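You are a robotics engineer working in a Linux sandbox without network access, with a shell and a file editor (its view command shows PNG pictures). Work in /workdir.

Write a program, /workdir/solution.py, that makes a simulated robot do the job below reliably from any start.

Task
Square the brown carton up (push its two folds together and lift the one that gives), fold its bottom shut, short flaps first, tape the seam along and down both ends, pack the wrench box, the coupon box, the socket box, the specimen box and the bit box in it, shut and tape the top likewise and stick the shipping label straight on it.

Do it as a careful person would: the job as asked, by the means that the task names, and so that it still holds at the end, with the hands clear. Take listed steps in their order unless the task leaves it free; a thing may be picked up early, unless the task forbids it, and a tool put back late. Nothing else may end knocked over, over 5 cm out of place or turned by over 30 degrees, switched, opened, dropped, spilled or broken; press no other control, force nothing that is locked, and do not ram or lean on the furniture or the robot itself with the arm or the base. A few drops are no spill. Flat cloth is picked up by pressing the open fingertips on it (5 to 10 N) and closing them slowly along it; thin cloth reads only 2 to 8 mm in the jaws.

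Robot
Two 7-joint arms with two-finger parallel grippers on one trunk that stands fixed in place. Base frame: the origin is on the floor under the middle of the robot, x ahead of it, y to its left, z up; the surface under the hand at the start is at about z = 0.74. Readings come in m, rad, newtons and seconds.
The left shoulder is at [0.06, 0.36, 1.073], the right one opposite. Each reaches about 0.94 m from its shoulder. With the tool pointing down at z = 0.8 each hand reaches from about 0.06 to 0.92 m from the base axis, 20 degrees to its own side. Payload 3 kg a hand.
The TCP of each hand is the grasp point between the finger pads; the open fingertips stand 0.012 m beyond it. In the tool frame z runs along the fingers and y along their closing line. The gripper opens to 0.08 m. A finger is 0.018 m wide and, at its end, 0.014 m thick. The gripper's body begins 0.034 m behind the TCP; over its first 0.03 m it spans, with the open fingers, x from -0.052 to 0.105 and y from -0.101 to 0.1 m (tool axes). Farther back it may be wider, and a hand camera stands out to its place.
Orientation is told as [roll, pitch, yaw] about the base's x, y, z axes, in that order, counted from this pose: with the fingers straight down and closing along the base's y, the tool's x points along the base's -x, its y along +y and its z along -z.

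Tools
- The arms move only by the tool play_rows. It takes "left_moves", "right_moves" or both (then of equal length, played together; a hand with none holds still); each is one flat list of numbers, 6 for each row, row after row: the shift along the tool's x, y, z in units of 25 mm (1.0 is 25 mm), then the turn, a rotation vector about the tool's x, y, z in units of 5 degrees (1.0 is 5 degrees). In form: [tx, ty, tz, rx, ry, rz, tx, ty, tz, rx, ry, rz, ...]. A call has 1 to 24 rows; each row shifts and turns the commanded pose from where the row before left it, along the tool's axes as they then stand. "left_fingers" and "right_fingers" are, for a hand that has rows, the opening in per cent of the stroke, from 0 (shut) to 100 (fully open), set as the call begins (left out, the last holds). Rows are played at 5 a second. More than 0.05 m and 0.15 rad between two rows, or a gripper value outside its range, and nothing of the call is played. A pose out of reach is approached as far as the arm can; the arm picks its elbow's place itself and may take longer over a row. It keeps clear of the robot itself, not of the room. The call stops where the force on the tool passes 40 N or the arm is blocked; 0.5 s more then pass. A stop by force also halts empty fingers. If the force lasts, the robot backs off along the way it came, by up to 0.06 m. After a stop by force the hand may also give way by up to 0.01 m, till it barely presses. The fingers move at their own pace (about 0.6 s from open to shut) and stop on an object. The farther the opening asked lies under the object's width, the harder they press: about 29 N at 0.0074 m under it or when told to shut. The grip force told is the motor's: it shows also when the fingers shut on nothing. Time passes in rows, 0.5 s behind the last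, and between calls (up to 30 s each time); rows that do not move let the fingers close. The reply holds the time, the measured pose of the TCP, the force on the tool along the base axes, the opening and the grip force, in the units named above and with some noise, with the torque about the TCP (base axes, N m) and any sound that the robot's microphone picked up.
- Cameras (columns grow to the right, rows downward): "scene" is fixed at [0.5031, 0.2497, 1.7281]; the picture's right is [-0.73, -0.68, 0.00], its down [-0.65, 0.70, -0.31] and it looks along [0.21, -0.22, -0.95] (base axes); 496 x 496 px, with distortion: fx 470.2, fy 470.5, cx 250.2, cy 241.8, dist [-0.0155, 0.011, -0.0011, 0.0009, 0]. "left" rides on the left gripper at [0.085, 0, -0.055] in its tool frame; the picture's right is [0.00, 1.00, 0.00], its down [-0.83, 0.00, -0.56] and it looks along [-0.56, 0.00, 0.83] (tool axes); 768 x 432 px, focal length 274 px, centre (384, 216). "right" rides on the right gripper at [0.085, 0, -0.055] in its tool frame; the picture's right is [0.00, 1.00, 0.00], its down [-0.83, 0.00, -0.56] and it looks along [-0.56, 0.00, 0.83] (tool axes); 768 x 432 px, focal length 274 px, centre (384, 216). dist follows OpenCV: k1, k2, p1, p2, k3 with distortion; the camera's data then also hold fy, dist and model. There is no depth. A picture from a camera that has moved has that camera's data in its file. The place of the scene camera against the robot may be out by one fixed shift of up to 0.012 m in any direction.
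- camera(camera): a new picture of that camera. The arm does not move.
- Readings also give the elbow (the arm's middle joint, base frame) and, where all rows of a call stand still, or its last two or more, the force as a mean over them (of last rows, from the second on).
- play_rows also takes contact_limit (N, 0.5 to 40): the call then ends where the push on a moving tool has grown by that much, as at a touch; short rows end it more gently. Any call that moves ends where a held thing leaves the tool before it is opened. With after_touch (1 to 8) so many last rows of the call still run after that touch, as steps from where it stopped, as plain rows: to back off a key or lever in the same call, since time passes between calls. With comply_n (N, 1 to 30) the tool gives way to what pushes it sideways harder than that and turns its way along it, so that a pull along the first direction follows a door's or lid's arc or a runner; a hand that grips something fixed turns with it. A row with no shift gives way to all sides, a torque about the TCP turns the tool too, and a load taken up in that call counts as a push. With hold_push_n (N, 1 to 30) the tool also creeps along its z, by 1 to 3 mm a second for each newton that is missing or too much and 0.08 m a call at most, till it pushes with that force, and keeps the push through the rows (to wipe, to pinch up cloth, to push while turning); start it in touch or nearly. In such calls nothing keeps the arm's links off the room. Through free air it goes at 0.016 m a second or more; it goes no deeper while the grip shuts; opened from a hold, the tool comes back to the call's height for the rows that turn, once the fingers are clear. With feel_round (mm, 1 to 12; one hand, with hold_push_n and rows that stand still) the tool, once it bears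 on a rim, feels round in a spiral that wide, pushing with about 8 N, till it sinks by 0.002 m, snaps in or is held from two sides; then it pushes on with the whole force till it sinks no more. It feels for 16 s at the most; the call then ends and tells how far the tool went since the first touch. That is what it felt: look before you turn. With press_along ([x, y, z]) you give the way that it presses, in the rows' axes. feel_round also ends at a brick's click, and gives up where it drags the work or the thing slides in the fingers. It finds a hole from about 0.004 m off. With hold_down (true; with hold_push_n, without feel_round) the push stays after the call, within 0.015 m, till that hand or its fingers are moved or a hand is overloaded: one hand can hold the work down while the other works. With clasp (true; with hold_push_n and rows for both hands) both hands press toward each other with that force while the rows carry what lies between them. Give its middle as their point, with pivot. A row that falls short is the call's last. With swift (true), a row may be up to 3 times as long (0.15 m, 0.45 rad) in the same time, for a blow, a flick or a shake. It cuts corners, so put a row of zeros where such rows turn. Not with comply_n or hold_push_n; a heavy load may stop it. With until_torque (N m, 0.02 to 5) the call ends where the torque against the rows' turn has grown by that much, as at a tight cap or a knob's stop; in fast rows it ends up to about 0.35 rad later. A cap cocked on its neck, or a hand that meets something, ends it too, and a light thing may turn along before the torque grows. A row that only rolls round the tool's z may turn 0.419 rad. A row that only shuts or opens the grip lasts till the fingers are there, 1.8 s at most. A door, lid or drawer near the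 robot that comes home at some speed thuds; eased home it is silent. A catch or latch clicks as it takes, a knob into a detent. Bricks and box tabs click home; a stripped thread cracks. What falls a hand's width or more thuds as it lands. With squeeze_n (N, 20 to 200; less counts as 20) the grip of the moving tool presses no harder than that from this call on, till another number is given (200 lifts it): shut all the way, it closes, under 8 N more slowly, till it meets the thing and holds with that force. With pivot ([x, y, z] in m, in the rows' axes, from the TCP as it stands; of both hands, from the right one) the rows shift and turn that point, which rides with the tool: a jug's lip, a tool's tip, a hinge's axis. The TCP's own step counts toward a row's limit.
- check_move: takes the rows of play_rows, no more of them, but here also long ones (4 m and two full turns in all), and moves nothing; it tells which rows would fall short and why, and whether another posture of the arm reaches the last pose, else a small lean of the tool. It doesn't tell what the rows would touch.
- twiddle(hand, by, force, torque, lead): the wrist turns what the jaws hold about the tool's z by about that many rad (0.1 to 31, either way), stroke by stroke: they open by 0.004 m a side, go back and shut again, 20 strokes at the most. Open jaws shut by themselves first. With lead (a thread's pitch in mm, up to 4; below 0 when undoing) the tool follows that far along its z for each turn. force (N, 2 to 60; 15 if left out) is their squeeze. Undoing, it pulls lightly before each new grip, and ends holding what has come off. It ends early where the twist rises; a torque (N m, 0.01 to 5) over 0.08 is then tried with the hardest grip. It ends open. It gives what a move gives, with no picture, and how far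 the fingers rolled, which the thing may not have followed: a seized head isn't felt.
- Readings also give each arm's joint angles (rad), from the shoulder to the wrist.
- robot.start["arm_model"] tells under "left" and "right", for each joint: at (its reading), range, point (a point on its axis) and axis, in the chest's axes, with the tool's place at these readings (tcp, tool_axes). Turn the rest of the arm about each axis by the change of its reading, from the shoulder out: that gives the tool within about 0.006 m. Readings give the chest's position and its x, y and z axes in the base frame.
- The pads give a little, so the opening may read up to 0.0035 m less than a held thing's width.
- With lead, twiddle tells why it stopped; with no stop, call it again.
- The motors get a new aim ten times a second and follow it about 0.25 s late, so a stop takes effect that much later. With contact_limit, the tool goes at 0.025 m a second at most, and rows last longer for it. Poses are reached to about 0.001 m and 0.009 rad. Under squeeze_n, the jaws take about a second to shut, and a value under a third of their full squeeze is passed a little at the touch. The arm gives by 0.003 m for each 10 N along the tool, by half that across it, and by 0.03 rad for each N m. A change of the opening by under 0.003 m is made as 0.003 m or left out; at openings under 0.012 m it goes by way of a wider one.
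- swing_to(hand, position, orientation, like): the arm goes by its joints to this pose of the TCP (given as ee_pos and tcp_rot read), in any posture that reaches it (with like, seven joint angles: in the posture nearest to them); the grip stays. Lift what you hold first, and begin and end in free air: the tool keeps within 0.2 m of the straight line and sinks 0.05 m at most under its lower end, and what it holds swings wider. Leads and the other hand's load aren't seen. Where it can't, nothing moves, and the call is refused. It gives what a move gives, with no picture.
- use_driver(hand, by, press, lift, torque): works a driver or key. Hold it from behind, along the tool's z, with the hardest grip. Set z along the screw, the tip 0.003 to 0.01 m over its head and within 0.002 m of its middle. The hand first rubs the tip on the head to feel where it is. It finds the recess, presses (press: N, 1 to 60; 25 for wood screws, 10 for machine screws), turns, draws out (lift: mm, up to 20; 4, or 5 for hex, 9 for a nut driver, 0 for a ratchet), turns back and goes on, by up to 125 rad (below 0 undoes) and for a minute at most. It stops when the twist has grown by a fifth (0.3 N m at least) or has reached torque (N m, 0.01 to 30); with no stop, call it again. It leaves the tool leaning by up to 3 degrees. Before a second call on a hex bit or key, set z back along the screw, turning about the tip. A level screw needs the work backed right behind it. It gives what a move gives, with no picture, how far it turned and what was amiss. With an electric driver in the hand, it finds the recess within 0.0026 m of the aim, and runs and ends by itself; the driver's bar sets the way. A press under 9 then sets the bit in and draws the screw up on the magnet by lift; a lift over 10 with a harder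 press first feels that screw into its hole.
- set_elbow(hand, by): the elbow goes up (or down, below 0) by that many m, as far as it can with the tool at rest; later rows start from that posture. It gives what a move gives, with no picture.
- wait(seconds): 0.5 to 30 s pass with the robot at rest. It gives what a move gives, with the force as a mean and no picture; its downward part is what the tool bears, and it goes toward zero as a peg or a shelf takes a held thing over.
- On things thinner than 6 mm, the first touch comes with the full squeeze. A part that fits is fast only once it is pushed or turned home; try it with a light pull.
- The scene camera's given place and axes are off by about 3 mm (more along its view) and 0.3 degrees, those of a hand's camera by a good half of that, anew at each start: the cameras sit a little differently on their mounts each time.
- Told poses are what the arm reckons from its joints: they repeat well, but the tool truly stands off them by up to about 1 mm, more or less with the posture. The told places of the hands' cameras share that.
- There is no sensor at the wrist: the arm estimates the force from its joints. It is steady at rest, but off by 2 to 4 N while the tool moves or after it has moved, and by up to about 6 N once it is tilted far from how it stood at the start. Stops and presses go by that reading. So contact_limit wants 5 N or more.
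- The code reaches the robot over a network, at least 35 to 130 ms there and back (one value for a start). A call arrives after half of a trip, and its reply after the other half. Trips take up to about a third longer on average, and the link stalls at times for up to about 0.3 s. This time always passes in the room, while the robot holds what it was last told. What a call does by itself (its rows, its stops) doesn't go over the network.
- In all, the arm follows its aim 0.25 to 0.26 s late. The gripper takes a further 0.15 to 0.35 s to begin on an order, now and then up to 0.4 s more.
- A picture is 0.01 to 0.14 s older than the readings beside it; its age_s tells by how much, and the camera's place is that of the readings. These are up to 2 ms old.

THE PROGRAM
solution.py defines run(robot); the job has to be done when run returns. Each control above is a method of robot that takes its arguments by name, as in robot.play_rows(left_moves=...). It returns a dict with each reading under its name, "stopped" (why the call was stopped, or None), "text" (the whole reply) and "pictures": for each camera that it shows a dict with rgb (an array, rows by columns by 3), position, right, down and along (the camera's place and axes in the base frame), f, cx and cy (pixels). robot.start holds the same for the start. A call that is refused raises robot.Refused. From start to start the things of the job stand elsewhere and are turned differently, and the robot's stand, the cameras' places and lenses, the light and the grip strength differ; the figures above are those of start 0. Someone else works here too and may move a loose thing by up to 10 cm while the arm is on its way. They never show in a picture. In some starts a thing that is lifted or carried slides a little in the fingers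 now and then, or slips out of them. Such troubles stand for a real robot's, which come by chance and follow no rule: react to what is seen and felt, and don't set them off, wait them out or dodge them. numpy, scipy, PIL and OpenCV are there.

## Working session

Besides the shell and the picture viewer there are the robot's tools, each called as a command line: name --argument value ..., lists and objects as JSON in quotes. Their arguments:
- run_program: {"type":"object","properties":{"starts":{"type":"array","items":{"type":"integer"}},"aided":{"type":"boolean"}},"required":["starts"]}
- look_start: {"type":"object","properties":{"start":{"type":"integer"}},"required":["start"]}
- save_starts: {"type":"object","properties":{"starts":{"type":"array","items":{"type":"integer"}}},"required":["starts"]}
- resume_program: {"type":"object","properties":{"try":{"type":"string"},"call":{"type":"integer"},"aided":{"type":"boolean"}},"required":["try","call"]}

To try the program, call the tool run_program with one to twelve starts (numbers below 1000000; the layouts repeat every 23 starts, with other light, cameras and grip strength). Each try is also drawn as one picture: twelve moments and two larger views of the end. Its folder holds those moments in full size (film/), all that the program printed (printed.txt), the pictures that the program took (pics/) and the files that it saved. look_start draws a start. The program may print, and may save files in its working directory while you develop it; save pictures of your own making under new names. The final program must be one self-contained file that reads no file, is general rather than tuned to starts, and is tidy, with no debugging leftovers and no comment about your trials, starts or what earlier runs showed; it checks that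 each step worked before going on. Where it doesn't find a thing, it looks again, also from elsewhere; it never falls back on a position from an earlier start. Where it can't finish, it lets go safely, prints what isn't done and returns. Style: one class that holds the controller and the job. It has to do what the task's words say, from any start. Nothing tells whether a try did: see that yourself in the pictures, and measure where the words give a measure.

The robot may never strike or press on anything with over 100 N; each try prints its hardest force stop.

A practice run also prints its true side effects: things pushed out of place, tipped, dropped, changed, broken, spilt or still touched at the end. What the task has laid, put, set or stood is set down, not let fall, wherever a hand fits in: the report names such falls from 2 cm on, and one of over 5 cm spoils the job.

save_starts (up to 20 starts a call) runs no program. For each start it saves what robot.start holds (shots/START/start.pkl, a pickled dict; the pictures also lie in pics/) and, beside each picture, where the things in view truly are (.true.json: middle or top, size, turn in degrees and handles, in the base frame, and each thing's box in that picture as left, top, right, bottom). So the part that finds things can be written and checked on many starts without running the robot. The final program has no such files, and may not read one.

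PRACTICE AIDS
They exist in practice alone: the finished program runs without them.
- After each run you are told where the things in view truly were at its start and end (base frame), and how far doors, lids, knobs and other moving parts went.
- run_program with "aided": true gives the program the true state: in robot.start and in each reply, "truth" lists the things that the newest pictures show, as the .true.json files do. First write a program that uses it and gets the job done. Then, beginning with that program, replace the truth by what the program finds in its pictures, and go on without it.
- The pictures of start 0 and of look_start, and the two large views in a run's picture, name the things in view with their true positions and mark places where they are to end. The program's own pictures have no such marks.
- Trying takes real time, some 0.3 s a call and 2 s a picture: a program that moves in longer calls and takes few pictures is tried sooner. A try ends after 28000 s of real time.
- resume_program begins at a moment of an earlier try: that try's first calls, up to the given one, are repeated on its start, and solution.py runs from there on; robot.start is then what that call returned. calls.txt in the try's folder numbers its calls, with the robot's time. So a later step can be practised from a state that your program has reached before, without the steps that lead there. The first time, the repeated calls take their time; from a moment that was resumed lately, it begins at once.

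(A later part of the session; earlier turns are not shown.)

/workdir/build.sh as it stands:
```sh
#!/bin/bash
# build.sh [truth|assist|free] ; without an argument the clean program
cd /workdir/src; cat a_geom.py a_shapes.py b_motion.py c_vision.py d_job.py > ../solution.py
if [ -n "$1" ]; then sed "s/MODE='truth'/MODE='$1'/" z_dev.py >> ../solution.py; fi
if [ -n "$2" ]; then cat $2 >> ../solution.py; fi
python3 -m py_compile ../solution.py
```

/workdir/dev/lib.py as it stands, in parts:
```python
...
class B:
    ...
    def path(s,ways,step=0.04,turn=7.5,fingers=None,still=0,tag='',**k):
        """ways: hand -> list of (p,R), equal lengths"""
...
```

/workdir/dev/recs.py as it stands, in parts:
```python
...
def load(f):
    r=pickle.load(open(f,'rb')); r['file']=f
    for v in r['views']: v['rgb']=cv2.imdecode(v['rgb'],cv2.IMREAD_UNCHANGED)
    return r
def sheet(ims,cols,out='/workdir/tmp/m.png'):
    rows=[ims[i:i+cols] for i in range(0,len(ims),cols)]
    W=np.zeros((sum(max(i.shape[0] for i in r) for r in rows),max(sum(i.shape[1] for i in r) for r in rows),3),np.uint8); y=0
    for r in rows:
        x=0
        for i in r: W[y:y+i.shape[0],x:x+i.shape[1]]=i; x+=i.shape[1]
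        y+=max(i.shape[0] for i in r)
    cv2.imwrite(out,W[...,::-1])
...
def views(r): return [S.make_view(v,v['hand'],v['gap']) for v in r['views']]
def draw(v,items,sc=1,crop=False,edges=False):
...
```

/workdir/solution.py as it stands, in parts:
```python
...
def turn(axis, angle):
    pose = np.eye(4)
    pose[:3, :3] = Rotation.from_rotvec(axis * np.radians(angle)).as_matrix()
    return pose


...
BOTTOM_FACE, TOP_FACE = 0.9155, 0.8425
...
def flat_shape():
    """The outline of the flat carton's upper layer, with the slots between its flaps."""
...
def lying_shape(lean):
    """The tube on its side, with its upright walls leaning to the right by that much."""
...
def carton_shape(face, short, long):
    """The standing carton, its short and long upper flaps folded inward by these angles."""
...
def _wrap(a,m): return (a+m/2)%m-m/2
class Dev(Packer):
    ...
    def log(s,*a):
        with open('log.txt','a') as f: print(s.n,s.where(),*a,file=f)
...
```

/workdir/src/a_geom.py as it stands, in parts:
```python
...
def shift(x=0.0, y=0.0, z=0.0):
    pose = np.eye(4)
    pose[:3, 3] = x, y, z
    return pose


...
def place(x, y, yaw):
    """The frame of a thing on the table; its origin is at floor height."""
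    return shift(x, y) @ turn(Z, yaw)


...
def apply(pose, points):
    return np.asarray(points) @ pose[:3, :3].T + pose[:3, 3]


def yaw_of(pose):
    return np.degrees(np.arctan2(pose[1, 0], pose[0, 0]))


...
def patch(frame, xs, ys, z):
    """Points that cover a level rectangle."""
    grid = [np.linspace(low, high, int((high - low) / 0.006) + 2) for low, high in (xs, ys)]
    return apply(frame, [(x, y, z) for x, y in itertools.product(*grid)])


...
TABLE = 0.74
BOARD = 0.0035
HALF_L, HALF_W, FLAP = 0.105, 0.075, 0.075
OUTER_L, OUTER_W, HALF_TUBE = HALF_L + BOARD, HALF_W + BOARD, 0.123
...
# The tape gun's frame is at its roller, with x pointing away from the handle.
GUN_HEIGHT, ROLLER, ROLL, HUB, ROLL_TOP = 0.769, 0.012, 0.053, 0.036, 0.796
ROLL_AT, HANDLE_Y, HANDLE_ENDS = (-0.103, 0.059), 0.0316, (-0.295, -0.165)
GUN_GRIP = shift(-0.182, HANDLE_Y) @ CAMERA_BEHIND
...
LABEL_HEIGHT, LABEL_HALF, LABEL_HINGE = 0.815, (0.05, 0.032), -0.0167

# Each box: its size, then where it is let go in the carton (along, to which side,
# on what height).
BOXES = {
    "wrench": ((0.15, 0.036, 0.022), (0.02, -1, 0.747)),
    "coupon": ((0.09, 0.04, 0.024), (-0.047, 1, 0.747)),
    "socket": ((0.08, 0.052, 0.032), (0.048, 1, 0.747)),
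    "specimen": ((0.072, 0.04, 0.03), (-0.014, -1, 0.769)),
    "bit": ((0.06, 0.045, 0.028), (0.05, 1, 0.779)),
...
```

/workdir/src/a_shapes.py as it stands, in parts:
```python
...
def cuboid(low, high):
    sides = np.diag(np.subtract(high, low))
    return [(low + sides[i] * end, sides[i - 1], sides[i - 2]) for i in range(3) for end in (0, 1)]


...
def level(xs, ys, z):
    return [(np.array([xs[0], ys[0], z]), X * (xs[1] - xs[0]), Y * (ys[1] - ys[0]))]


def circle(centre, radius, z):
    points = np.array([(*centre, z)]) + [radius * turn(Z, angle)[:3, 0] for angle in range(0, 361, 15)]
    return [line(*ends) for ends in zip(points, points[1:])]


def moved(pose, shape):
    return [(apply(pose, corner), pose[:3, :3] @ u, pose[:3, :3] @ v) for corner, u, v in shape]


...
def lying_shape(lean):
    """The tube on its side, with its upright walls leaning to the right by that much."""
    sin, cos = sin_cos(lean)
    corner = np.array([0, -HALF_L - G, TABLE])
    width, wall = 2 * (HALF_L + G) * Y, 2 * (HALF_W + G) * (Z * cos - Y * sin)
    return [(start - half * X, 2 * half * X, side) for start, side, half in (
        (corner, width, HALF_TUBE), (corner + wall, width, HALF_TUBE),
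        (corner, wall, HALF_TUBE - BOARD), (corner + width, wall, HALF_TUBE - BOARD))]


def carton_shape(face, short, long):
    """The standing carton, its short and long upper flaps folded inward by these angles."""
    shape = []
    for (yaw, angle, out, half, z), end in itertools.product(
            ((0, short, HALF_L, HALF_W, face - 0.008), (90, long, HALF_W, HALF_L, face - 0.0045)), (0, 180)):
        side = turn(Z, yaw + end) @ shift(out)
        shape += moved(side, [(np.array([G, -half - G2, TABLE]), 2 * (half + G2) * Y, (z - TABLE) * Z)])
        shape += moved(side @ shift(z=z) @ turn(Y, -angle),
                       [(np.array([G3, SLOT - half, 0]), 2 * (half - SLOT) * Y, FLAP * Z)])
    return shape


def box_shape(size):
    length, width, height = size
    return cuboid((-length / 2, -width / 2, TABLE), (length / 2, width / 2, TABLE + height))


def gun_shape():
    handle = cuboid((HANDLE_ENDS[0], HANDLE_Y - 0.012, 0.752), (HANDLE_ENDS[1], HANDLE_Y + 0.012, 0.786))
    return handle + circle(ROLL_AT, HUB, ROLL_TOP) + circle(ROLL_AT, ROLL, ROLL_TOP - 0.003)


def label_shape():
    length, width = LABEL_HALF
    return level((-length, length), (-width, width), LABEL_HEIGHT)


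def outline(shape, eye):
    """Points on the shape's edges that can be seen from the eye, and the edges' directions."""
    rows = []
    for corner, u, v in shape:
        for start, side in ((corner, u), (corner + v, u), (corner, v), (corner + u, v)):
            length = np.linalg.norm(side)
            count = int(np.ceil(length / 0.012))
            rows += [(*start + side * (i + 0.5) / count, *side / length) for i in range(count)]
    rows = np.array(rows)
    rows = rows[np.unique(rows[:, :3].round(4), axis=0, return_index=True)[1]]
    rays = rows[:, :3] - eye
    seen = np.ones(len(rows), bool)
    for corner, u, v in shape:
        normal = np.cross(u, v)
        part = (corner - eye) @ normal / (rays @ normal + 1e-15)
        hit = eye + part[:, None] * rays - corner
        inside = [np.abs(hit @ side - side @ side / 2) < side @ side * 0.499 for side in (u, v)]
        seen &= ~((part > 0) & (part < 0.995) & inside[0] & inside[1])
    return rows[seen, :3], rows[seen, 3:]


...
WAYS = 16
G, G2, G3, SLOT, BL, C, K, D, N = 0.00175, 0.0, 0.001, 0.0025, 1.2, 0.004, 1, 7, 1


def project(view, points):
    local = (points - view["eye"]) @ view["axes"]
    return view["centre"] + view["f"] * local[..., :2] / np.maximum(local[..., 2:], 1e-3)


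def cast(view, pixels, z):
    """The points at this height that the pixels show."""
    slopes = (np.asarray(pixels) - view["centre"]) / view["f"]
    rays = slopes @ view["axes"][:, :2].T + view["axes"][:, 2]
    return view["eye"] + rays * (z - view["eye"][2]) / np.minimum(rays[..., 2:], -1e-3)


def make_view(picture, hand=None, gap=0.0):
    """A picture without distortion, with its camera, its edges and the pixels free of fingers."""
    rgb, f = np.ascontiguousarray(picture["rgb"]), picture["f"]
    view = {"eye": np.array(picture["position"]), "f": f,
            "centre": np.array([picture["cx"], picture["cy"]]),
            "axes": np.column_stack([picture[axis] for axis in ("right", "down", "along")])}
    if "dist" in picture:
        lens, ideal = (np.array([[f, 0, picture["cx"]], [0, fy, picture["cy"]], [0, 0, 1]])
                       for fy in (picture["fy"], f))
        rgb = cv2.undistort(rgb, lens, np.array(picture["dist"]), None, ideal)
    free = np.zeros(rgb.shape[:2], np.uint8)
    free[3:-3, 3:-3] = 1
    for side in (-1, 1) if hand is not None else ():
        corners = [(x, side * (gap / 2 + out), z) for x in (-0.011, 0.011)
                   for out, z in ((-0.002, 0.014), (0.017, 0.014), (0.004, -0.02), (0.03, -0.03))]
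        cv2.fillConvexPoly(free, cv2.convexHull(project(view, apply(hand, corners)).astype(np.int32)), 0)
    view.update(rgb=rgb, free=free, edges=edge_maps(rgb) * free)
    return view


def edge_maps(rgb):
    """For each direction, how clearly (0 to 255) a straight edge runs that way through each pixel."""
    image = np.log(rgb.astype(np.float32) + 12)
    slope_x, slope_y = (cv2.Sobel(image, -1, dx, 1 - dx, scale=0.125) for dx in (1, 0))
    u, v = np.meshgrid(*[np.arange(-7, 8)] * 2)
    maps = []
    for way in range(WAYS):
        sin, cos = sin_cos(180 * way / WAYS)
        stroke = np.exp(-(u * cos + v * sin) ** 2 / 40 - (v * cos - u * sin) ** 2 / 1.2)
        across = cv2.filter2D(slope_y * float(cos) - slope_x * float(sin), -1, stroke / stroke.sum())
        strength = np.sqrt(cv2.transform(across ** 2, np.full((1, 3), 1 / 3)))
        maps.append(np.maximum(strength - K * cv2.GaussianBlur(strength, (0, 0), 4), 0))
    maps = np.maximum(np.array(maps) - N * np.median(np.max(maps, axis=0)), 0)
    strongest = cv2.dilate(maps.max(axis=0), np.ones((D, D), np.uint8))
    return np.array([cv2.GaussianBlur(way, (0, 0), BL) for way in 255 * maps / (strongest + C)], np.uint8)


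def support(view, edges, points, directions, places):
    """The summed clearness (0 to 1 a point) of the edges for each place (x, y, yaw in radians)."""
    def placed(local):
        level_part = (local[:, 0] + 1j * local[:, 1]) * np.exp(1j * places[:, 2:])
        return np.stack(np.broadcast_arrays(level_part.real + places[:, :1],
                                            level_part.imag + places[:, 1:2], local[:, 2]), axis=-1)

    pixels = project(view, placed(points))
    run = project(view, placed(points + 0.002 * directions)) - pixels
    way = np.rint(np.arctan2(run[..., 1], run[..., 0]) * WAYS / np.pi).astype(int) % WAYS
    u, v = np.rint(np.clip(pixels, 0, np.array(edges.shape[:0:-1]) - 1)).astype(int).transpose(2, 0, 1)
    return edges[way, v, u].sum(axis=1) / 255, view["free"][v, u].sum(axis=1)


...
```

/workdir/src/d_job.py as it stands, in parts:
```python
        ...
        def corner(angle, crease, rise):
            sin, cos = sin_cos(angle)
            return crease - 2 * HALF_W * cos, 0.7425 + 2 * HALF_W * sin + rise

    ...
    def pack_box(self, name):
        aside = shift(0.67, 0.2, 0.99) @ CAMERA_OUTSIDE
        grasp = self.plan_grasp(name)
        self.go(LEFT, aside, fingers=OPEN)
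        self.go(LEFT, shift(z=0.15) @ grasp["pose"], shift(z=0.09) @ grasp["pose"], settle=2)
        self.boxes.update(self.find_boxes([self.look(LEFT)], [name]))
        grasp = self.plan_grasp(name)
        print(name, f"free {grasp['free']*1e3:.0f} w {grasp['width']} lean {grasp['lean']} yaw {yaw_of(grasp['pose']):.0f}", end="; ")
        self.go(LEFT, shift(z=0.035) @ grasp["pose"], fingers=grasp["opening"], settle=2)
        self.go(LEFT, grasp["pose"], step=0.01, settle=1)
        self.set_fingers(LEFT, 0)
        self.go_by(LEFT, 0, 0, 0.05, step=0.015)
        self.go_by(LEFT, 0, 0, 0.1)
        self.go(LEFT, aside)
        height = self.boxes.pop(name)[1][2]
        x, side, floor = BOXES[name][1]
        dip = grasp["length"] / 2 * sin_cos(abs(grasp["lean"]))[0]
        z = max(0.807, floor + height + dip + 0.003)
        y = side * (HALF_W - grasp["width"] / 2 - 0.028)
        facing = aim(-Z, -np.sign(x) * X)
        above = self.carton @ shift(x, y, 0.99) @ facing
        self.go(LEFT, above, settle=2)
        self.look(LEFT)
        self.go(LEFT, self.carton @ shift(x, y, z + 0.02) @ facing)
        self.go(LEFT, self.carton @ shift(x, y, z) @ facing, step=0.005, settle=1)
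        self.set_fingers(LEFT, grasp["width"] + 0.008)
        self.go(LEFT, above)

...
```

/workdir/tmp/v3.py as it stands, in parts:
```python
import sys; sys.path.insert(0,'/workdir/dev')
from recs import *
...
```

```bash
cd /workdir; python3 - <<'E'
s=open('src/a_shapes.py').read()
s=s.replace('\nG, G2, G3, SLOT, BL, C, K, D, N = 0.00175, 0.0, 0.001, 0.0025, 1.2, 0.004, 1, 7, 1','')
s=s.replace('K * cv2','cv2').replace('N * np.median','np.median').replace('(D, D)','(7, 7)').replace('(0, 0), BL)','(0, 0), 1.7)').replace('strongest + C','strongest + 0.004')
s=s.replace('[0, -HALF_L - G, TABLE]','[0, -HALF_L - BOARD / 2, TABLE]').replace('2 * (HALF_L + G) * Y, 2 * (HALF_W + G) *','(2 * HALF_L + BOARD) * Y, (2 * HALF_W + BOARD) *')
s=s.replace('[G, -half - G2, TABLE]), 2 * (half + G2) * Y','[BOARD / 2, -half, TABLE]), 2 * half * Y').replace('[G3, SLOT','[BOARD / 2, SLOT')
open('src/a_shapes.py','w').write(s)
s=open('src/a_geom.py').read()
s=s.replace('BOARD = 0.0035\n','BOARD, SLOT = 0.0035, 0.003\n')
open('src/a_geom.py','w').write(s)
E
./build.sh truth
cat > tmp/c1.py <<'E'
import sys; sys.path.insert(0,'/workdir/dev')
from recs import *
from solution import *
import json
np.set_printoptions(precision=2,suppress=True,linewidth=200)
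def samp(v,P):
    u=np.rint(project(v,P)).astype(int); ok=(u[:,0]>3)&(u[:,1]>3)&(u[:,0]<v['rgb'].shape[1]-3)&(u[:,1]<v['rgb'].shape[0]-3); u=u[ok]; u=u[v['free'][u[:,1],u[:,0]]>0]
    return np.log(v['rgb'][u[:,1],u[:,0]]+12.)
for f in sorted(glob.glob('/workdir/runs/04[78]*/rec_002*')):
    r=load(f); V=views(r)
    g=load(f.replace('002_boxes','003_gun'))['true']
    for v,raw in zip(V,r['views']):
        tab=np.median(samp(v,patch(np.eye(4),(0.56,0.95),(-0.55,0.45),TABLE)),0); o=[]
        for n,((l,w,h),_) in BOXES.items():
            t=r['T'].get(n+' box')
            if not t: continue
            F=place(*t['centre'][:2],t['yaw']); P=np.vstack([patch(F,(s*(l/2-.004),s*(l/2-.004)),(-w/2+.004,w/2-.004),TABLE+h) for s in(-1,1)])
            c=samp(v,P)-tab
            if len(c): c=np.median(c,0); o.append(f'{n[:3]} {c[1]:.2f},{c[0]-c[1]:.2f},{c[2]-c[1]:.2f}')
        if g is not None:
            for nm,P in(('hub',patch(g@shift(*ROLL_AT),(-.02,.02),(-.02,.02),ROLL_TOP)),('roll',patch(g@shift(*ROLL_AT),(-.005,.005),(.041,.048),ROLL_TOP-.003))):
                c=samp(v,P)-tab
                if len(c): c=np.median(c,0); o.append(f'{nm} {c[1]:.2f},{c[0]-c[1]:.2f},{c[2]-c[1]:.2f}')
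        print(f[18:24],raw['camera'][0],(np.exp(tab)-12).round(),*o,sep=' | ')
E
python3 tmp/c1.py
cat > tmp/v4.py <<'E'
import sys; sys.path.insert(0,'/workdir/dev')
from recs import *
from solution import *
ims=[]
for f in ['047_start9/rec_013','048_start5/rec_013']:
    r=load(glob.glob(f'/workdir/runs/{f}*')[0]); v=views(r)[0]; ims.append(draw(v,[(gun_shape(),r['true'],(0,255,255))],2,True))
for f in ['047_start9/rec_003']:
    r=load(glob.glob(f'/workdir/runs/{f}*')[0]); v=views(r)[1]; ims.append(draw(v,[(gun_shape(),r['true'],(0,255,255))],3,True))
    r=load(glob.glob(f'/workdir/runs/047_start9/rec_004*')[0]); ims.append(draw(v,[(label_shape(),r['true'],(0,255,255))],5,True))
sheet(ims,4)
E
python3 tmp/v4.py
```

```text
start9 | l | [168. 139.  98.] | wre -0.13,-0.45,-0.07 | cou -0.30,-0.45,0.62 | soc -0.59,0.60,0.15 | spe 0.23,-0.06,-0.40 | bit 0.35,-0.14,0.26
start9 | r | [163. 142. 100.] | wre -0.04,-0.37,-0.03 | cou -0.26,-0.45,0.61 | soc -0.54,0.56,0.19 | spe 0.28,-0.07,-0.20 | bit 0.42,-0.16,0.26 | hub -0.59,0.71,0.18 | roll -0.08,0.17,-0.39
start9 | s | [191. 163. 123.] | wre -0.11,-0.49,-0.12 | cou -0.22,-0.13,0.29 | soc -0.23,0.19,0.08 | spe 0.02,-0.01,-0.29 | bit 0.09,-0.06,0.11 | hub -0.48,0.58,0.16 | roll -0.07,0.15,-0.27
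start0 | l | [179. 147. 101.] | wre -0.17,-0.59,-0.05 | cou -0.30,-0.50,0.66 | soc -0.65,0.65,0.17 | spe 0.20,-0.01,-0.54 | bit 0.41,-0.16,0.26
start0 | r | [163. 139.  96.] | wre -0.15,-0.58,-0.03 | cou -0.32,-0.48,0.66 | soc -0.69,0.64,0.19 | spe 0.19,-0.01,-0.56 | bit 0.39,-0.17,0.25 | hub -0.56,0.71,0.18 | roll -0.05,0.18,-0.39
start0 | s | [162. 135.  98.] | wre -0.16,-0.36,-0.06 | cou -0.40,-0.43,0.60 | soc -0.50,-0.01,0.21 | spe 0.15,-0.01,-0.42 | bit 0.38,-0.16,0.22 | hub -0.36,0.52,0.19 | roll 0.01,0.14,-0.12
start3 | l | [136. 119.  89.] | wre -0.18,-0.54,-0.07 | cou -0.32,-0.52,0.68 | soc -0.64,0.65,0.18 | spe 0.21,-0.01,-0.55 | bit 0.42,-0.16,0.23
start3 | r | [147. 128.  97.] | wre -0.11,-0.26,-0.01 | cou -0.31,-0.53,0.68 | soc -0.62,0.61,0.20 | spe 0.23,-0.05,-0.35 | bit 0.45,-0.18,0.24
start3 | s | [147. 134. 108.] | wre -0.18,-0.44,-0.06 | cou -0.22,-0.13,0.21 | soc -0.52,0.39,0.10 | spe -0.03,-0.01,-0.14 | bit 0.02,-0.05,0.13
start5 | l | [195. 172. 128.] | wre -0.09,-0.49,-0.04 | cou -0.29,-0.45,0.63 | soc -0.54,0.60,0.18 | spe 0.23,-0.02,-0.49 | bit 0.37,-0.13,0.27
start5 | r | [190. 166. 121.] | wre -0.08,-0.53,-0.04 | cou -0.28,-0.43,0.61 | spe 0.26,-0.05,-0.28 | bit 0.41,-0.14,0.27 | hub -0.60,0.72,0.17 | roll -0.07,0.17,-0.39
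start5 | s | [171. 152. 116.] | wre -0.20,-0.42,0.04 | cou -0.09,-0.18,0.22 | soc 0.47,-0.14,0.25 | spe 0.28,-0.11,0.18 | bit -0.08,-0.01,-0.02
start6 | l | [173. 152. 114.] | wre -0.11,-0.55,-0.06 | cou -0.31,-0.48,0.65 | soc -0.60,0.63,0.16 | spe 0.21,-0.01,-0.44 | bit 0.42,-0.14,0.23
start6 | r | [190. 152. 107.] | wre -0.08,-0.51,-0.05 | cou -0.26,-0.46,0.61 | soc -0.60,0.61,0.18 | spe 0.25,-0.02,-0.47 | bit 0.46,-0.18,0.25
start6 | s | [149. 131. 103.] | wre -0.09,-0.33,-0.05 | cou -0.39,-0.43,0.58 | soc -0.49,0.42,0.10 | spe 0.12,-0.00,-0.38 | bit 0.32,-0.12,0.16
start7 | l | [171. 145. 107.] | wre -0.06,-0.47,-0.05 | cou -0.27,-0.50,0.67 | soc -0.55,0.60,0.17 | spe 0.22,-0.02,-0.45 | bit 0.43,-0.16,0.25
start7 | r | [146. 119.  85.] | wre -0.20,-0.37,-0.08 | cou -0.34,-0.46,0.62 | spe 0.22,-0.03,-0.52 | bit 0.44,-0.17,0.24
start7 | s | [152. 130.  99.] | wre -0.11,-0.50,-0.09 | cou -0.29,-0.23,0.32 | soc -0.40,-0.16,0.23 | spe 0.23,-0.01,-0.50 | bit 0.39,-0.15,0.18
```

View /workdir/tmp/m.png

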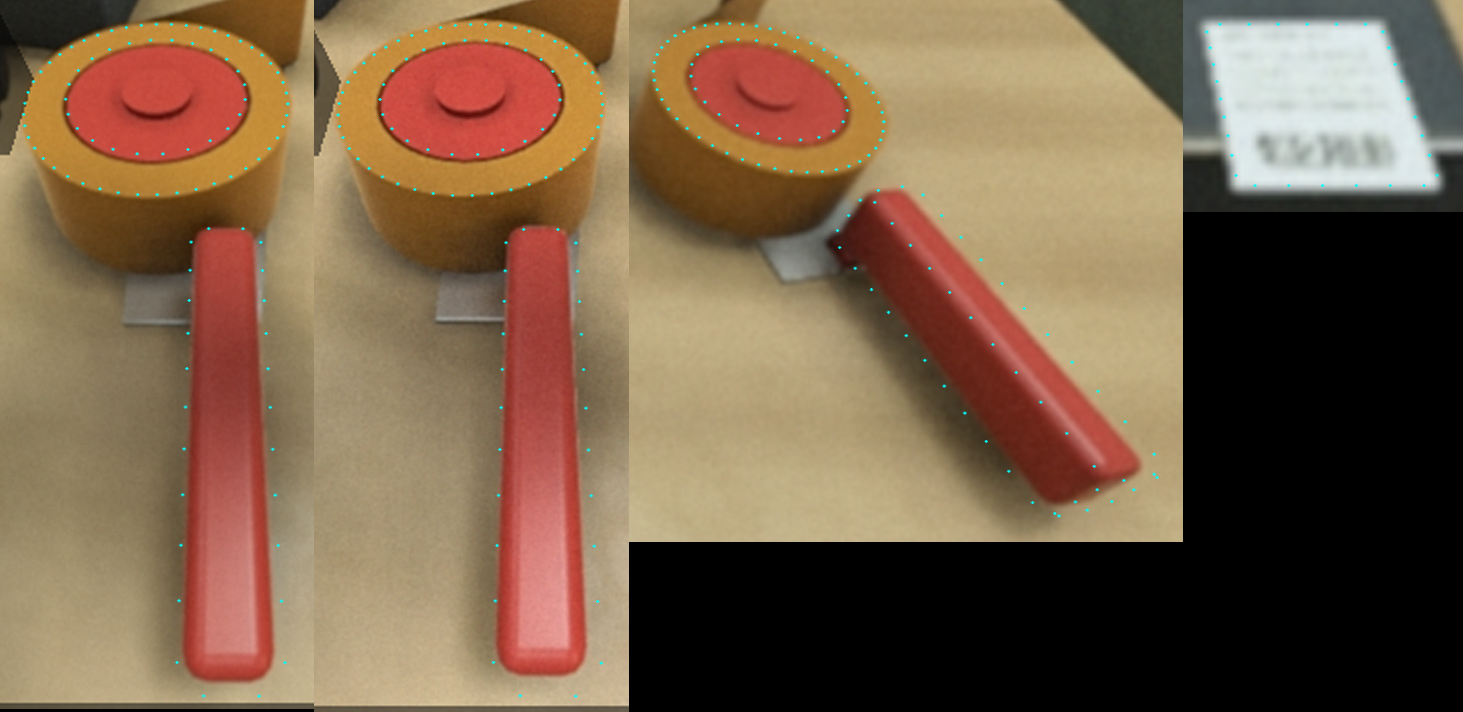

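```bash
cd /workdir; python3 - <<'E'
s=open('src/a_shapes.py').read()
a=s.index('def box_shape'); b=s.index('def outline')
s=s[:a]+'''def box_shape(size, inset=0.0):
    x, y = np.array(size[:2]) / 2 - inset
    return cuboid((-x, -y, TABLE + inset), (x, y, TABLE + size[2]))


def handle_shape(inset=0.0):
    return cuboid(np.add((HANDLE_ENDS[0], HANDLE_Y - 0.0095, 0.753), inset),
                  np.subtract((HANDLE_ENDS[1], HANDLE_Y + 0.0095, 0.785), inset))


def label_shape(inset=0.0):
    x, y = np.subtract(LABEL_HALF, inset)
    return level((-x, x), (-y, y), LABEL_HEIGHT)


'''+s[b:]
a=s.index('def cast(view'); b=s.index('def make_view')
s=s[:a]+'''def sample(view, image, points):
    """The image's values at those of the points that are in view."""
    u, v = pixels_of(view, points)
    return image[v, u][view["free"][v, u] > 0]


def pixels_of(view, points):
    last = np.array(view["free"].shape[::-1]) - 1
    return np.moveaxis(np.rint(np.clip(project(view, points), 0, last)).astype(int), -1, 0)


'''+s[b:]
s=s.replace('''    view.update(rgb=rgb, free=free, edges=edge_maps(rgb) * free)
    return view
''','''    image = np.log(rgb.astype(np.float32) + 12)
    view.update(rgb=rgb, free=free, edges=edge_maps(image) * free)
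    colours = cv2.transform(cv2.GaussianBlur(image, (0, 0), 0.7), np.array([[0, 1, 0], [1, -1, 0], [0, -1, 1]]))
    wood = sample(view, colours, patch(np.eye(4), (0.55, 0.95), (-0.55, 0.45), TABLE))
    view["colours"] = colours - np.median(wood, axis=0)
    return view


def likeness(view, colour):
    """How like the colour (0 to 255) each pixel is; shade counts for little."""
    misfit = (view["colours"] - np.float32(colour[:3])) / np.float32([colour[3], colour[4], colour[4]])
    return (255 * np.exp(-(misfit ** 2).sum(axis=2)) * view["free"]).astype(np.uint8)
''')
s=s.replace('''def edge_maps(rgb):''','def edge_maps(image):').replace('''    image = np.log(rgb.astype(np.float32) + 12)
    slope_x''','    slope_x')
a=s.index('def support')
s=s[:a]+'''def support(view, maps, points, directions, places):
    """For each place (x, y, yaw in radians), the maps' sum at the points and how many are in view."""
    def placed(local):
        turned = (local[:, 0] + 1j * local[:, 1]) * np.exp(1j * places[:, 2:])
        return np.stack(np.broadcast_arrays(turned.real + places[:, :1], turned.imag + places[:, 1:2],
                                            local[:, 2]), axis=-1)

    points, way = placed(points), 0
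    if len(maps) > 1:
        run = project(view, points + 0.002 * (placed(directions) - placed(0 * directions)))
        run -= project(view, points)
        way = np.rint(np.arctan2(run[..., 1], run[..., 0]) * WAYS / np.pi).astype(int) % WAYS
    u, v = pixels_of(view, points)
    return maps[way, v, u].sum(axis=1) / 255, view["free"][v, u].sum(axis=1)


def fit(shape, views, guess, span, turn_span, paints=()):
    """The place near the guess where a shape best matches the views, and how well (0 to 1).

    The matches are those of the shape's edges and of each paint, which is a shape whose
    edges lie in a colour, and that colour.
    """
    layers = []
    for view in views:
        eye = apply(np.linalg.inv(guess), view["eye"])
        for layer, (part, colour) in enumerate([(shape, None), *paints]):
            points, directions = outline(part, eye)
            maps = view["edges"] if colour is None else likeness(view, colour)[None]
            scale = view["f"] / np.linalg.norm(points.mean(axis=0) - eye)
            layers.append((layer, view, maps, points, directions, scale))
    step = np.clip(span / 10, 0.002, 0.008)
    unit = np.array([1, 1, 1 / np.hypot(*layers[0][3][:, :2].T).max()])
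    reach = np.ceil(np.array([span, span, np.radians(turn_span)]) / (step * unit)).astype(int)
    grid = np.array(list(itertools.product(*(range(-n, n + 1) for n in reach))))
    places = np.array([*guess[:2, 3], np.radians(yaw_of(guess))]) + grid * step * unit
    around = np.array(list(itertools.product((-1, 0, 1), repeat=3)))
    while True:
        sums = np.zeros((2, 1 + len(paints), len(places)))
        for layer, view, maps, points, directions, scale in layers:
            slack = np.ones((2 * int(0.6 * step * scale) + 1,) * 2, np.uint8)
            maps = np.array([cv2.dilate(image, slack) for image in maps])
            for first in range(0, len(places), 1000):
                batch = slice(first, first + 1000)
                sums[:, layer, batch] += support(view, maps, points, directions, places[batch])
            sums[1, layer] += 0.1 * len(points)
        matches = sums[0] / sums[1]
        order = np.argsort(-(matches.sum(axis=0) + matches[0]))[:40]
        if step < 0.0006:
            x, y, yaw = places[order[0]]
            return place(x, y, np.degrees(yaw)), matches[:, order[0]]
        step /= 2
        places = np.unique((places[order, None] + around * step * unit).reshape(-1, 3).round(7), axis=0)
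'''
open('src/a_shapes.py','w').write(s)
s=open('src/a_geom.py').read()
s=s.replace('0.036, 0.796','0.036, 0.7935').replace('(-0.295, -0.165)','(-0.293, -0.163)')
a=s.index('# Each box: its size')
s=s[:a]+'''# Colours against the table's wood, as logarithms: brightness, red over green, blue over
# green, then how far the first and the other two may stray.
RED, GREEN = (-0.55, 0.62, 0.17, 1.0, 0.35), (-0.15, -0.53, -0.05, 0.9, 0.25)
BLUE, YELLOW = (-0.35, -0.48, 0.65, 0.9, 0.28), (0.1, -0.02, -0.52, 0.6, 0.25)
WHITE, DARK = (0.4, -0.15, 0.25, 0.4, 0.15), (-0.9, -0.2, 0.35, 0.7, 0.25)

# Each box: its size, its colour and where it is let go in the carton (along, to which
# side, on what height).
BOXES = {
    "wrench": ((0.15, 0.036, 0.022), GREEN, (0.02, -1, 0.747)),
    "coupon": ((0.09, 0.04, 0.024), BLUE, (-0.047, 1, 0.747)),
    "socket": ((0.08, 0.052, 0.032), RED, (0.048, 1, 0.747)),
    "specimen": ((0.072, 0.04, 0.03), YELLOW, (-0.014, -1, 0.769)),
    "bit": ((0.06, 0.045, 0.028), WHITE, (0.05, 1, 0.779)),
}
'''
open('src/a_geom.py','w').write(s)
E
sed -i 's/x, side, floor = BOXES\[name\]\[1\]/x, side, floor = BOXES[name][2]/' src/d_job.py
./build.sh truth
cat > tmp/v5.py <<'E'
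import sys,time; sys.path.insert(0,'/workdir/dev')
from recs import *
from solution import *
import solution as S
np.set_printoptions(precision=2,suppress=True,linewidth=200)
def err(p,t,sym=360): return '-' if t is None else f'{((p-t)[:2,3]*1e3).round(1)} {S._wrap(yaw_of(p)-yaw_of(t),sym):.1f}'
for f in sorted(glob.glob('/workdir/runs/04[78]*/rec_*')):
    if not any(k in f for k in sys.argv[1:]): continue
    r=load(f); V=views(r); t0=time.time()
    if r['kind']=='boxes':
        for n in r['names']:
            size,col,_=BOXES[n]; t=r['T'].get(n+' box'); t=t and place(*t['centre'][:2],t['yaw']); t0=time.time()
            p,q=fit(box_shape(size),V[:1],place(0.75,0.26,0),0.2,90,[(box_shape(size,0.004),col)]); print(f[14:-10],n,q,err(p,t,180),f'{time.time()-t0:.1f}s')
    V=[v for v,w in zip(V,r['views']) if w['camera']=='right']
    if r['kind']=='gun':
        p,q=fit(moved(shift(0.15,-0.04),handle_shape()+circle(ROLL_AT,HUB,ROLL_TOP)+circle(ROLL_AT,ROLL,ROLL_TOP)),V,place(0.74,-0.48,10),0.16,45,[(moved(shift(0.15,-0.04),handle_shape(0.004)+circle(ROLL_AT,0.028,ROLL_TOP)),RED)]); print(f[14:-4],q,err(p@shift(0.15,-0.04),r['true']),f'{time.time()-t0:.1f}s')
    if r['kind']=='label':
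        p,q=fit(label_shape(),V,place(0.9,-0.32,0),0.16,45,[(label_shape(0.002),WHITE),(level((-0.02,0.06),(-0.044,0.044),LABEL_HEIGHT),DARK)]); print(f[14:-4],q,err(p,r['true']),f'{time.time()-t0:.1f}s')
E
export OMP_NUM_THREADS=1; (python3 tmp/v5.py boxes > tmp/o1 & python3 tmp/v5.py gun label; wait; cat tmp/o1)
```

```text
047_start9/rec_003_gun [0.33 0.75] [-1.4  0.1] -0.4 1.2s
047_start9/rec_004_label [0.38 0.81 0.41] [-1.5  0. ] 0.0 0.2s
047_start9/rec_013_gun [0.3  0.76] [-0.9 -1.4] -0.4 1.1s
047_start9/rec_024_gun [0.29 0.76] - 1.0s
048_start0/rec_003_gun [0.34 0.77] [-0.3 -1.9] -0.3 1.2s
048_start0/rec_004_label [0.35 0.67 0.41] [ 2.  -1.5] -0.6 0.2s
048_start3/rec_003_gun [0.3  0.75] - 1.1s
048_start5/rec_003_gun [0.32 0.75] [ 3.3 -2.6] -0.8 1.1s
048_start5/rec_004_label [0.35 0.86 0.44] [4.  0.5] 0.0 0.2s
048_start5/rec_013_gun [0.28 0.75] [ 0.7 -0.6] -0.4 1.1s
048_start6/rec_003_gun [0.31 0.73] - 1.2s
048_start7/rec_003_gun [0.28 0.71] - 1.0s
047_start9/rec_002 wrench [0.23 0.73] [-2.  -2.5] -0.3 0.9s
047_start9/rec_002 coupon [0.31 0.57] [-1. -1.] 0.1 0.5s
047_start9/rec_002 socket [0.29 0.87] [-0.5 -0.5] -0.7 0.4s
047_start9/rec_002 specimen [0.28 0.4 ] [-2.  -1.5] -0.3 0.4s
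047_start9/rec_002 bit [0.27 0.76] [-1. -2.] 0.1 0.3s
047_start9/rec_017 wrench [0.28 0.03] [-204.5 -149.5] 24.3 1.0s
047_start9/rec_018 coupon [0.07 0.  ] [-143.5  142.5] -31.0 0.5s
047_start9/rec_019 socket [0.07 0.  ] [329.   12.5] -79.2 0.4s
047_start9/rec_020 specimen [0.31 0.48] [-1.  -0.5] -0.3 0.4s
047_start9/rec_021 bit [0.14 0.03] [ 31.5 266. ] 6.7 0.3s
048_start0/rec_002 wrench [0.23 0.71] [ 0.  -0.5] 1.2 0.9s
048_start0/rec_002 coupon [0.27 0.61] [1. 0.] 1.8 0.4s
048_start0/rec_002 socket [0.26 0.86] [ 0.5 -0.5] -0.1 0.4s
048_start0/rec_002 specimen [0.25 0.44] [ 0.  -0.5] 0.6 0.4s
048_start0/rec_002 bit [0.27 0.77] [1.5 0.5] 0.0 0.3s
048_start3/rec_002 wrench [0.21 0.76] [-1.5 -1.5] 0.1 0.9s
048_start3/rec_002 coupon [0.25 0.68] [-1. -1.] -1.5 0.5s
048_start3/rec_002 socket [0.25 0.85] [-1. -1.] -2.5 0.4s
048_start3/rec_002 specimen [0.26 0.48] [-1.  0.] -0.4 0.4s
048_start3/rec_002 bit [0.22 0.71] [-2.5 -2.5] -2.3 0.3s
048_start5/rec_002 wrench [0.29 0.61] [-1.5  1.5] 0.4 0.9s
048_start5/rec_002 coupon [0.29 0.61] [-1.5  1. ] -1.0 0.4s
048_start5/rec_002 socket [0.26 0.84] [-3.   0.5] 2.1 0.4s
048_start5/rec_002 specimen [0.27 0.4 ] [-3.5  1. ] 3.3 0.4s
048_start5/rec_002 bit [0.3  0.76] [-1.   1.5] 2.9 0.3s
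048_start5/rec_017 wrench [0. 0.] [-242.5  124.5] 31.3 0.8s
048_start6/rec_002 wrench [0.23 0.61] [1. 1.] -0.9 0.9s
048_start6/rec_002 coupon [0.25 0.66] [1. 1.] 0.1 0.5s
048_start6/rec_002 socket [0.24 0.87] [0.5 0.5] -0.7 0.4s
048_start6/rec_002 specimen [0.23 0.4 ] [0. 1.] -1.7 0.4s
048_start6/rec_002 bit [0.2  0.71] [-0.5  1. ] 1.2 0.3s
048_start7/rec_002 wrench [0.27 0.63] [-3.5 -0.5] 0.1 0.9s
048_start7/rec_002 coupon [0.27 0.66] [-3.  -0.5] -1.0 0.5s
048_start7/rec_002 socket [0.28 0.89] [-3.  -0.5] -1.1 0.4s
048_start7/rec_002 specimen [0.24 0.43] [-5.5  0. ] -6.1 0.4s
048_start7/rec_002 bit [0.24 0.72] [-4. -2.] -2.0 0.3s
```

```bash
cd /workdir; cat > tmp/v6.py <<'E'
import sys,time; sys.path.insert(0,'/workdir/dev')
from recs import *
from solution import *
ims=[]
for f,c in (('017',GREEN),('019',RED),('021',WHITE)):
    r=load(glob.glob(f'/workdir/runs/047_start9/rec_{f}*')[0]); v=views(r)[0]
    print(v['colours'][400,100],v['colours'][20,380])
    ims+= [cv2.resize(i,None,fx=.5,fy=.5) for i in (v['rgb'],np.repeat(likeness(v,c)[...,None],3,2),np.repeat(v['edges'].max(0)[...,None],3,2))]
sheet(ims,3)
E
python3 tmp/v6.py
```

```text
[-0.26235962 -0.31181717  0.20847607] [ 0.21600008 -0.03237057  0.07804394]
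[-1.1779866  -0.17219353  0.23800611] [ 0.13975143 -0.02358651  0.07504344]
[ 0.00384378 -0.06365705  0.09309602] [-0.08568144  0.00379491 -0.00013041]
```

View /workdir/tmp/m.png

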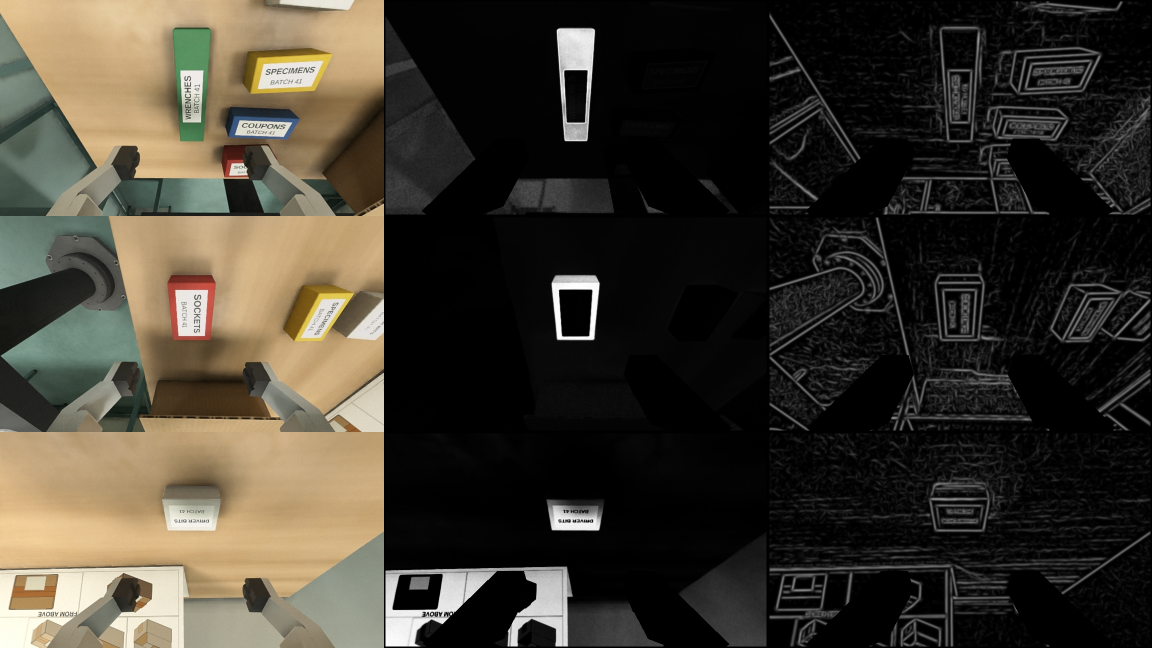

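```bash
cd /workdir; python3 - <<'E'
s=open('src/a_shapes.py').read()
s=s.replace('''    return maps[way, v, u].sum(axis=1) / 255, view["free"][v, u].sum(axis=1)''','''    free = view["free"][v, u]
    return (maps[way, v, u] * free).sum(axis=1) / 255, free.sum(axis=1)''')
a=s.index('    layers = []\n')
s=s[:a]+'''    parts = [shape] + [part for part, _ in paints]
    evidence = [[view["edges"]] + [likeness(view, colour)[None] for _, colour in paints]
                for view in views]
    step = np.clip(span / 10, 0.002, 0.008)
    unit = np.array([1, 1, 1 / max(np.hypot(*corner[:2]) for corner, _, _ in shape)])
    reach = np.ceil(np.array([span, span, np.radians(turn_span)]) / (step * unit)).astype(int)
    grid = np.array(list(itertools.product(*(range(-n, n + 1) for n in reach))))
    places = np.array([*guess[:2, 3], np.radians(yaw_of(guess))]) + grid * step * unit
    around = np.array(list(itertools.product((-1, 0, 1), repeat=3)))
    while step > 0.0003:
        sums = np.zeros((2, len(parts), len(places)))
        for view, layers in zip(views, evidence):
            eye = apply(np.linalg.inv(guess), view["eye"])
            for layer, (part, maps) in enumerate(zip(parts, layers)):
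                points, directions = outline(part, eye)
                slack = int(0.6 * step * view["f"] / np.linalg.norm(points.mean(axis=0) - eye))
                maps = np.array([cv2.dilate(image, np.ones((2 * slack + 1,) * 2)) for image in maps])
                for first in range(0, len(places), 1000):
                    batch = slice(first, first + 1000)
                    sums[:, layer, batch] += support(view, maps, points, directions, places[batch])
                sums[1, layer] += 0.1 * len(points)
        matches = sums[0] / sums[1]
        order = np.argsort(-(matches.sum(axis=0) + matches[0]))[:40]
        guess = place(*places[order[0], :2], np.degrees(places[order[0], 2]))
        step /= 2
        places = np.unique((places[order, None] + around * step * unit).reshape(-1, 3).round(7), axis=0)
    return guess, matches[:, order[0]]
'''
s=s.replace('edges=edge_maps(image) * free','edges=edge_maps(image)').replace('''np.exp(-(misfit ** 2).sum(axis=2)) * view["free"])''','np.exp(-(misfit ** 2).sum(axis=2)))')
open('src/a_shapes.py','w').write(s)
E
./build.sh truth; export OMP_NUM_THREADS=1; (python3 tmp/v5.py 017_boxes 018_b 019_b 020_b 021_b start7/rec_002 start5/rec_002 > tmp/o1 & python3 tmp/v5.py gun label; wait; cat tmp/o1)
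```

```text
047_start9/rec_003_gun [0.33 0.75] [-1.4  0.1] -0.4 1.1s
047_start9/rec_004_label [0.38 0.81 0.41] [-1.5  0. ] 0.0 0.2s
047_start9/rec_013_gun [0.31 0.75] [-0.9 -1.4] -0.4 1.0s
047_start9/rec_024_gun [0.3  0.76] - 1.0s
048_start0/rec_003_gun [0.34 0.77] [-0.3 -1.9] -0.3 1.2s
048_start0/rec_004_label [0.35 0.66 0.42] [ 3.  -1.5] -0.3 0.2s
048_start3/rec_003_gun [0.3  0.75] - 0.8s
048_start5/rec_003_gun [0.32 0.75] [ 3.3 -2.6] -0.8 1.0s
048_start5/rec_004_label [0.35 0.86 0.44] [4.  0.5] 0.0 0.2s
048_start5/rec_013_gun [0.29 0.77] [0.6 1.1] 0.2 1.1s
048_start6/rec_003_gun [0.31 0.73] - 1.1s
048_start7/rec_003_gun [0.28 0.71] - 1.0s
047_start9/rec_017 wrench [0.33 0.75] [-1.   0.5] -0.3 0.9s
047_start9/rec_018 coupon [0.36 0.81] [-1.5 -1. ] -0.2 0.4s
047_start9/rec_019 socket [0.34 0.85] [-1.5 -1. ] -0.7 0.4s
047_start9/rec_020 specimen [0.37 0.57] [-1. -1.] -0.1 0.4s
047_start9/rec_021 bit [0.26 0.62] [-0.5 -1. ] 0.1 0.3s
048_start5/rec_002 wrench [0.29 0.61] [-1.5  1.5] 0.4 1.0s
048_start5/rec_002 coupon [0.29 0.61] [-1.5  1. ] -1.0 0.5s
048_start5/rec_002 socket [0.31 0.82] [-2.  0.] -0.3 0.4s
048_start5/rec_002 specimen [0.27 0.4 ] [-4.   1.5] -0.7 0.5s
048_start5/rec_002 bit [0.29 0.58] [-0.5  1.5] 2.2 0.4s
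048_start5/rec_017 wrench [0.36 0.72] [-1.5  1. ] -0.3 0.9s
048_start7/rec_002 wrench [0.27 0.63] [-3.5 -0.5] 0.1 0.7s
048_start7/rec_002 coupon [0.27 0.66] [-3.  -0.5] -1.0 0.4s
048_start7/rec_002 socket [0.29 0.85] [-3.  -0.5] -0.5 0.3s
048_start7/rec_002 specimen [0.24 0.43] [-5.5  0. ] -6.1 0.3s
048_start7/rec_002 bit [0.25 0.52] [-4. -1.] -2.8 0.2s
```

```bash
cd /workdir; cat > tmp/v7.py <<'E'
import sys,time; sys.path.insert(0,'/workdir/dev')
from recs import *
from solution import *
B,T=BOTTOM_FACE,TOP_FACE
SH={'flat':flat_shape(),'lying':lying_shape(0),'ly10':lying_shape(10),'ly-10':lying_shape(-10),'B0':carton_shape(B,0,0),'B60':carton_shape(B,60,0),'Bs':carton_shape(B,92,0),'Bsl':carton_shape(B,92,52),'Bsl80':carton_shape(B,90,75),'Bc':carton_shape(B,90,90),
'T0':carton_shape(T,0,0),'Tsp':carton_shape(T,0,-86),'Tsp60':carton_shape(T,0,-60),'Tc':carton_shape(T,90,90),'T75':carton_shape(T,90,75)}
print(' '*34,*[f'{k:>5}' for k in SH])
for f in sorted(glob.glob(f'/workdir/runs/{sys.argv[1]}/rec_*carton*')):
    r=load(f); V=views(r)[:2]; o=[]
    for k,sh in SH.items():
        g=r['true']
        if (r['state'] in('standing','short flaps folded')) and k[0] in 'BT': g=g@turn(Z,90)
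        o.append(f'{fit(sh,V,g,0.04,8)[1][0]*100:5.0f}')
    print(f[18:-11],f"{str(r['state'])[:19]:19}",*o,flush=True)
E
export OMP_NUM_THREADS=1; (python3 tmp/v7.py 047_start9 > tmp/o1 & python3 tmp/v7.py 048_start5; wait; cat tmp/o1)
```

```text
                                    flat lying  ly10 ly-10    B0   B60    Bs   Bsl Bsl80    Bc    T0   Tsp Tsp60    Tc   T75
start5/rec_001 flat                   24     8     9     8     6     7     7     7     6     8     6     7     7     8     8
start5/rec_005 flat                   19     4     5     4     6     6     6     6     5     7     7     6     6     6     5
start5/rec_006 flat                   24    14    14    14    10    10    10    10    10    11    12     8     9     9     9
start5/rec_007 lying                   7    21    11    11     8     9     9     9     9     8     8     7     6    10    11
start5/rec_008 standing               11    10    10    11    22    19    19    15    15    17    13    12    11    10     9
start5/rec_009 short flaps folded     13    11    12    12    20    20    25    19    19    21    17    15    14    13    10
start5/rec_010 lengthwise              9    10    10    10    17    17    20    18    17    17    12     7     8    11    10
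start5/rec_011 long flaps folded      12    11    10     9    13    13    14    20    16    15    10     7     7     7     8
start5/rec_012 ('held', 0.9155)       10     8     9    13    17    15    14    13    15    18    11     7     7     8    10
start5/rec_014 bottom taped           11     9    13     9    15    16    16    15    20    17    11     8     8     9     9
start5/rec_015 upright                13     9    10    10    14    14    14    15    16    19    20    14    15    15    17
start5/rec_016 splayed                10    10     9     8     8     8     9     8     8     9    17    20    17    15    13
                                    flat lying  ly10 ly-10    B0   B60    Bs   Bsl Bsl80    Bc    T0   Tsp Tsp60    Tc   T75
start9/rec_001 flat                   23     9    10     8     6     6     6     6     7     7     7     7     7     7     6
start9/rec_005 flat                   17     4     6     6     6     6     8     8     8    10     9     9     9     8     6
start9/rec_006 flat                   24    13    14    13     9     9     9     9     9    10     9     7     9     8     8
start9/rec_007 lying                   8    21    12    13     9     9    10    10     9     9     9     7     7    10    11
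start9/rec_008 standing               11     9    11    10    23    20    20    16    16    18    13    12    11    10     9
start9/rec_009 short flaps folded     14     9    11    12    21    21    26    19    19    22    17    15    15    14    10
start9/rec_010 lengthwise             10    10    11    11    20    21    23    20    18    19    13     7     7    11    11
start9/rec_011 long flaps folded      12    11    10    10    16    15    17    24    19    17    11     6     6     8     9
start9/rec_012 ('held', 0.9155)       10     8     8    15    19    17    15    15    17    21    12     7     8     9    10
start9/rec_014 bottom taped           10     9    12    11    19    19    20    19    25    20    13     7     8     9     9
start9/rec_015 upright                13     9    10    10    14    14    14    13    16    20    21    15    16    14    15
start9/rec_016 splayed                10    11    11     9     9     8     8     8     8     9    18    22    18    16    14
start9/rec_022 splayed                11     9     8     9    10     9     8     8     9     8    16    20    17    14    12
start9/rec_023 ('held', 0.8425)        9     9     7     8    17    17    17    16    16    15    17    15    16    22    16
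```

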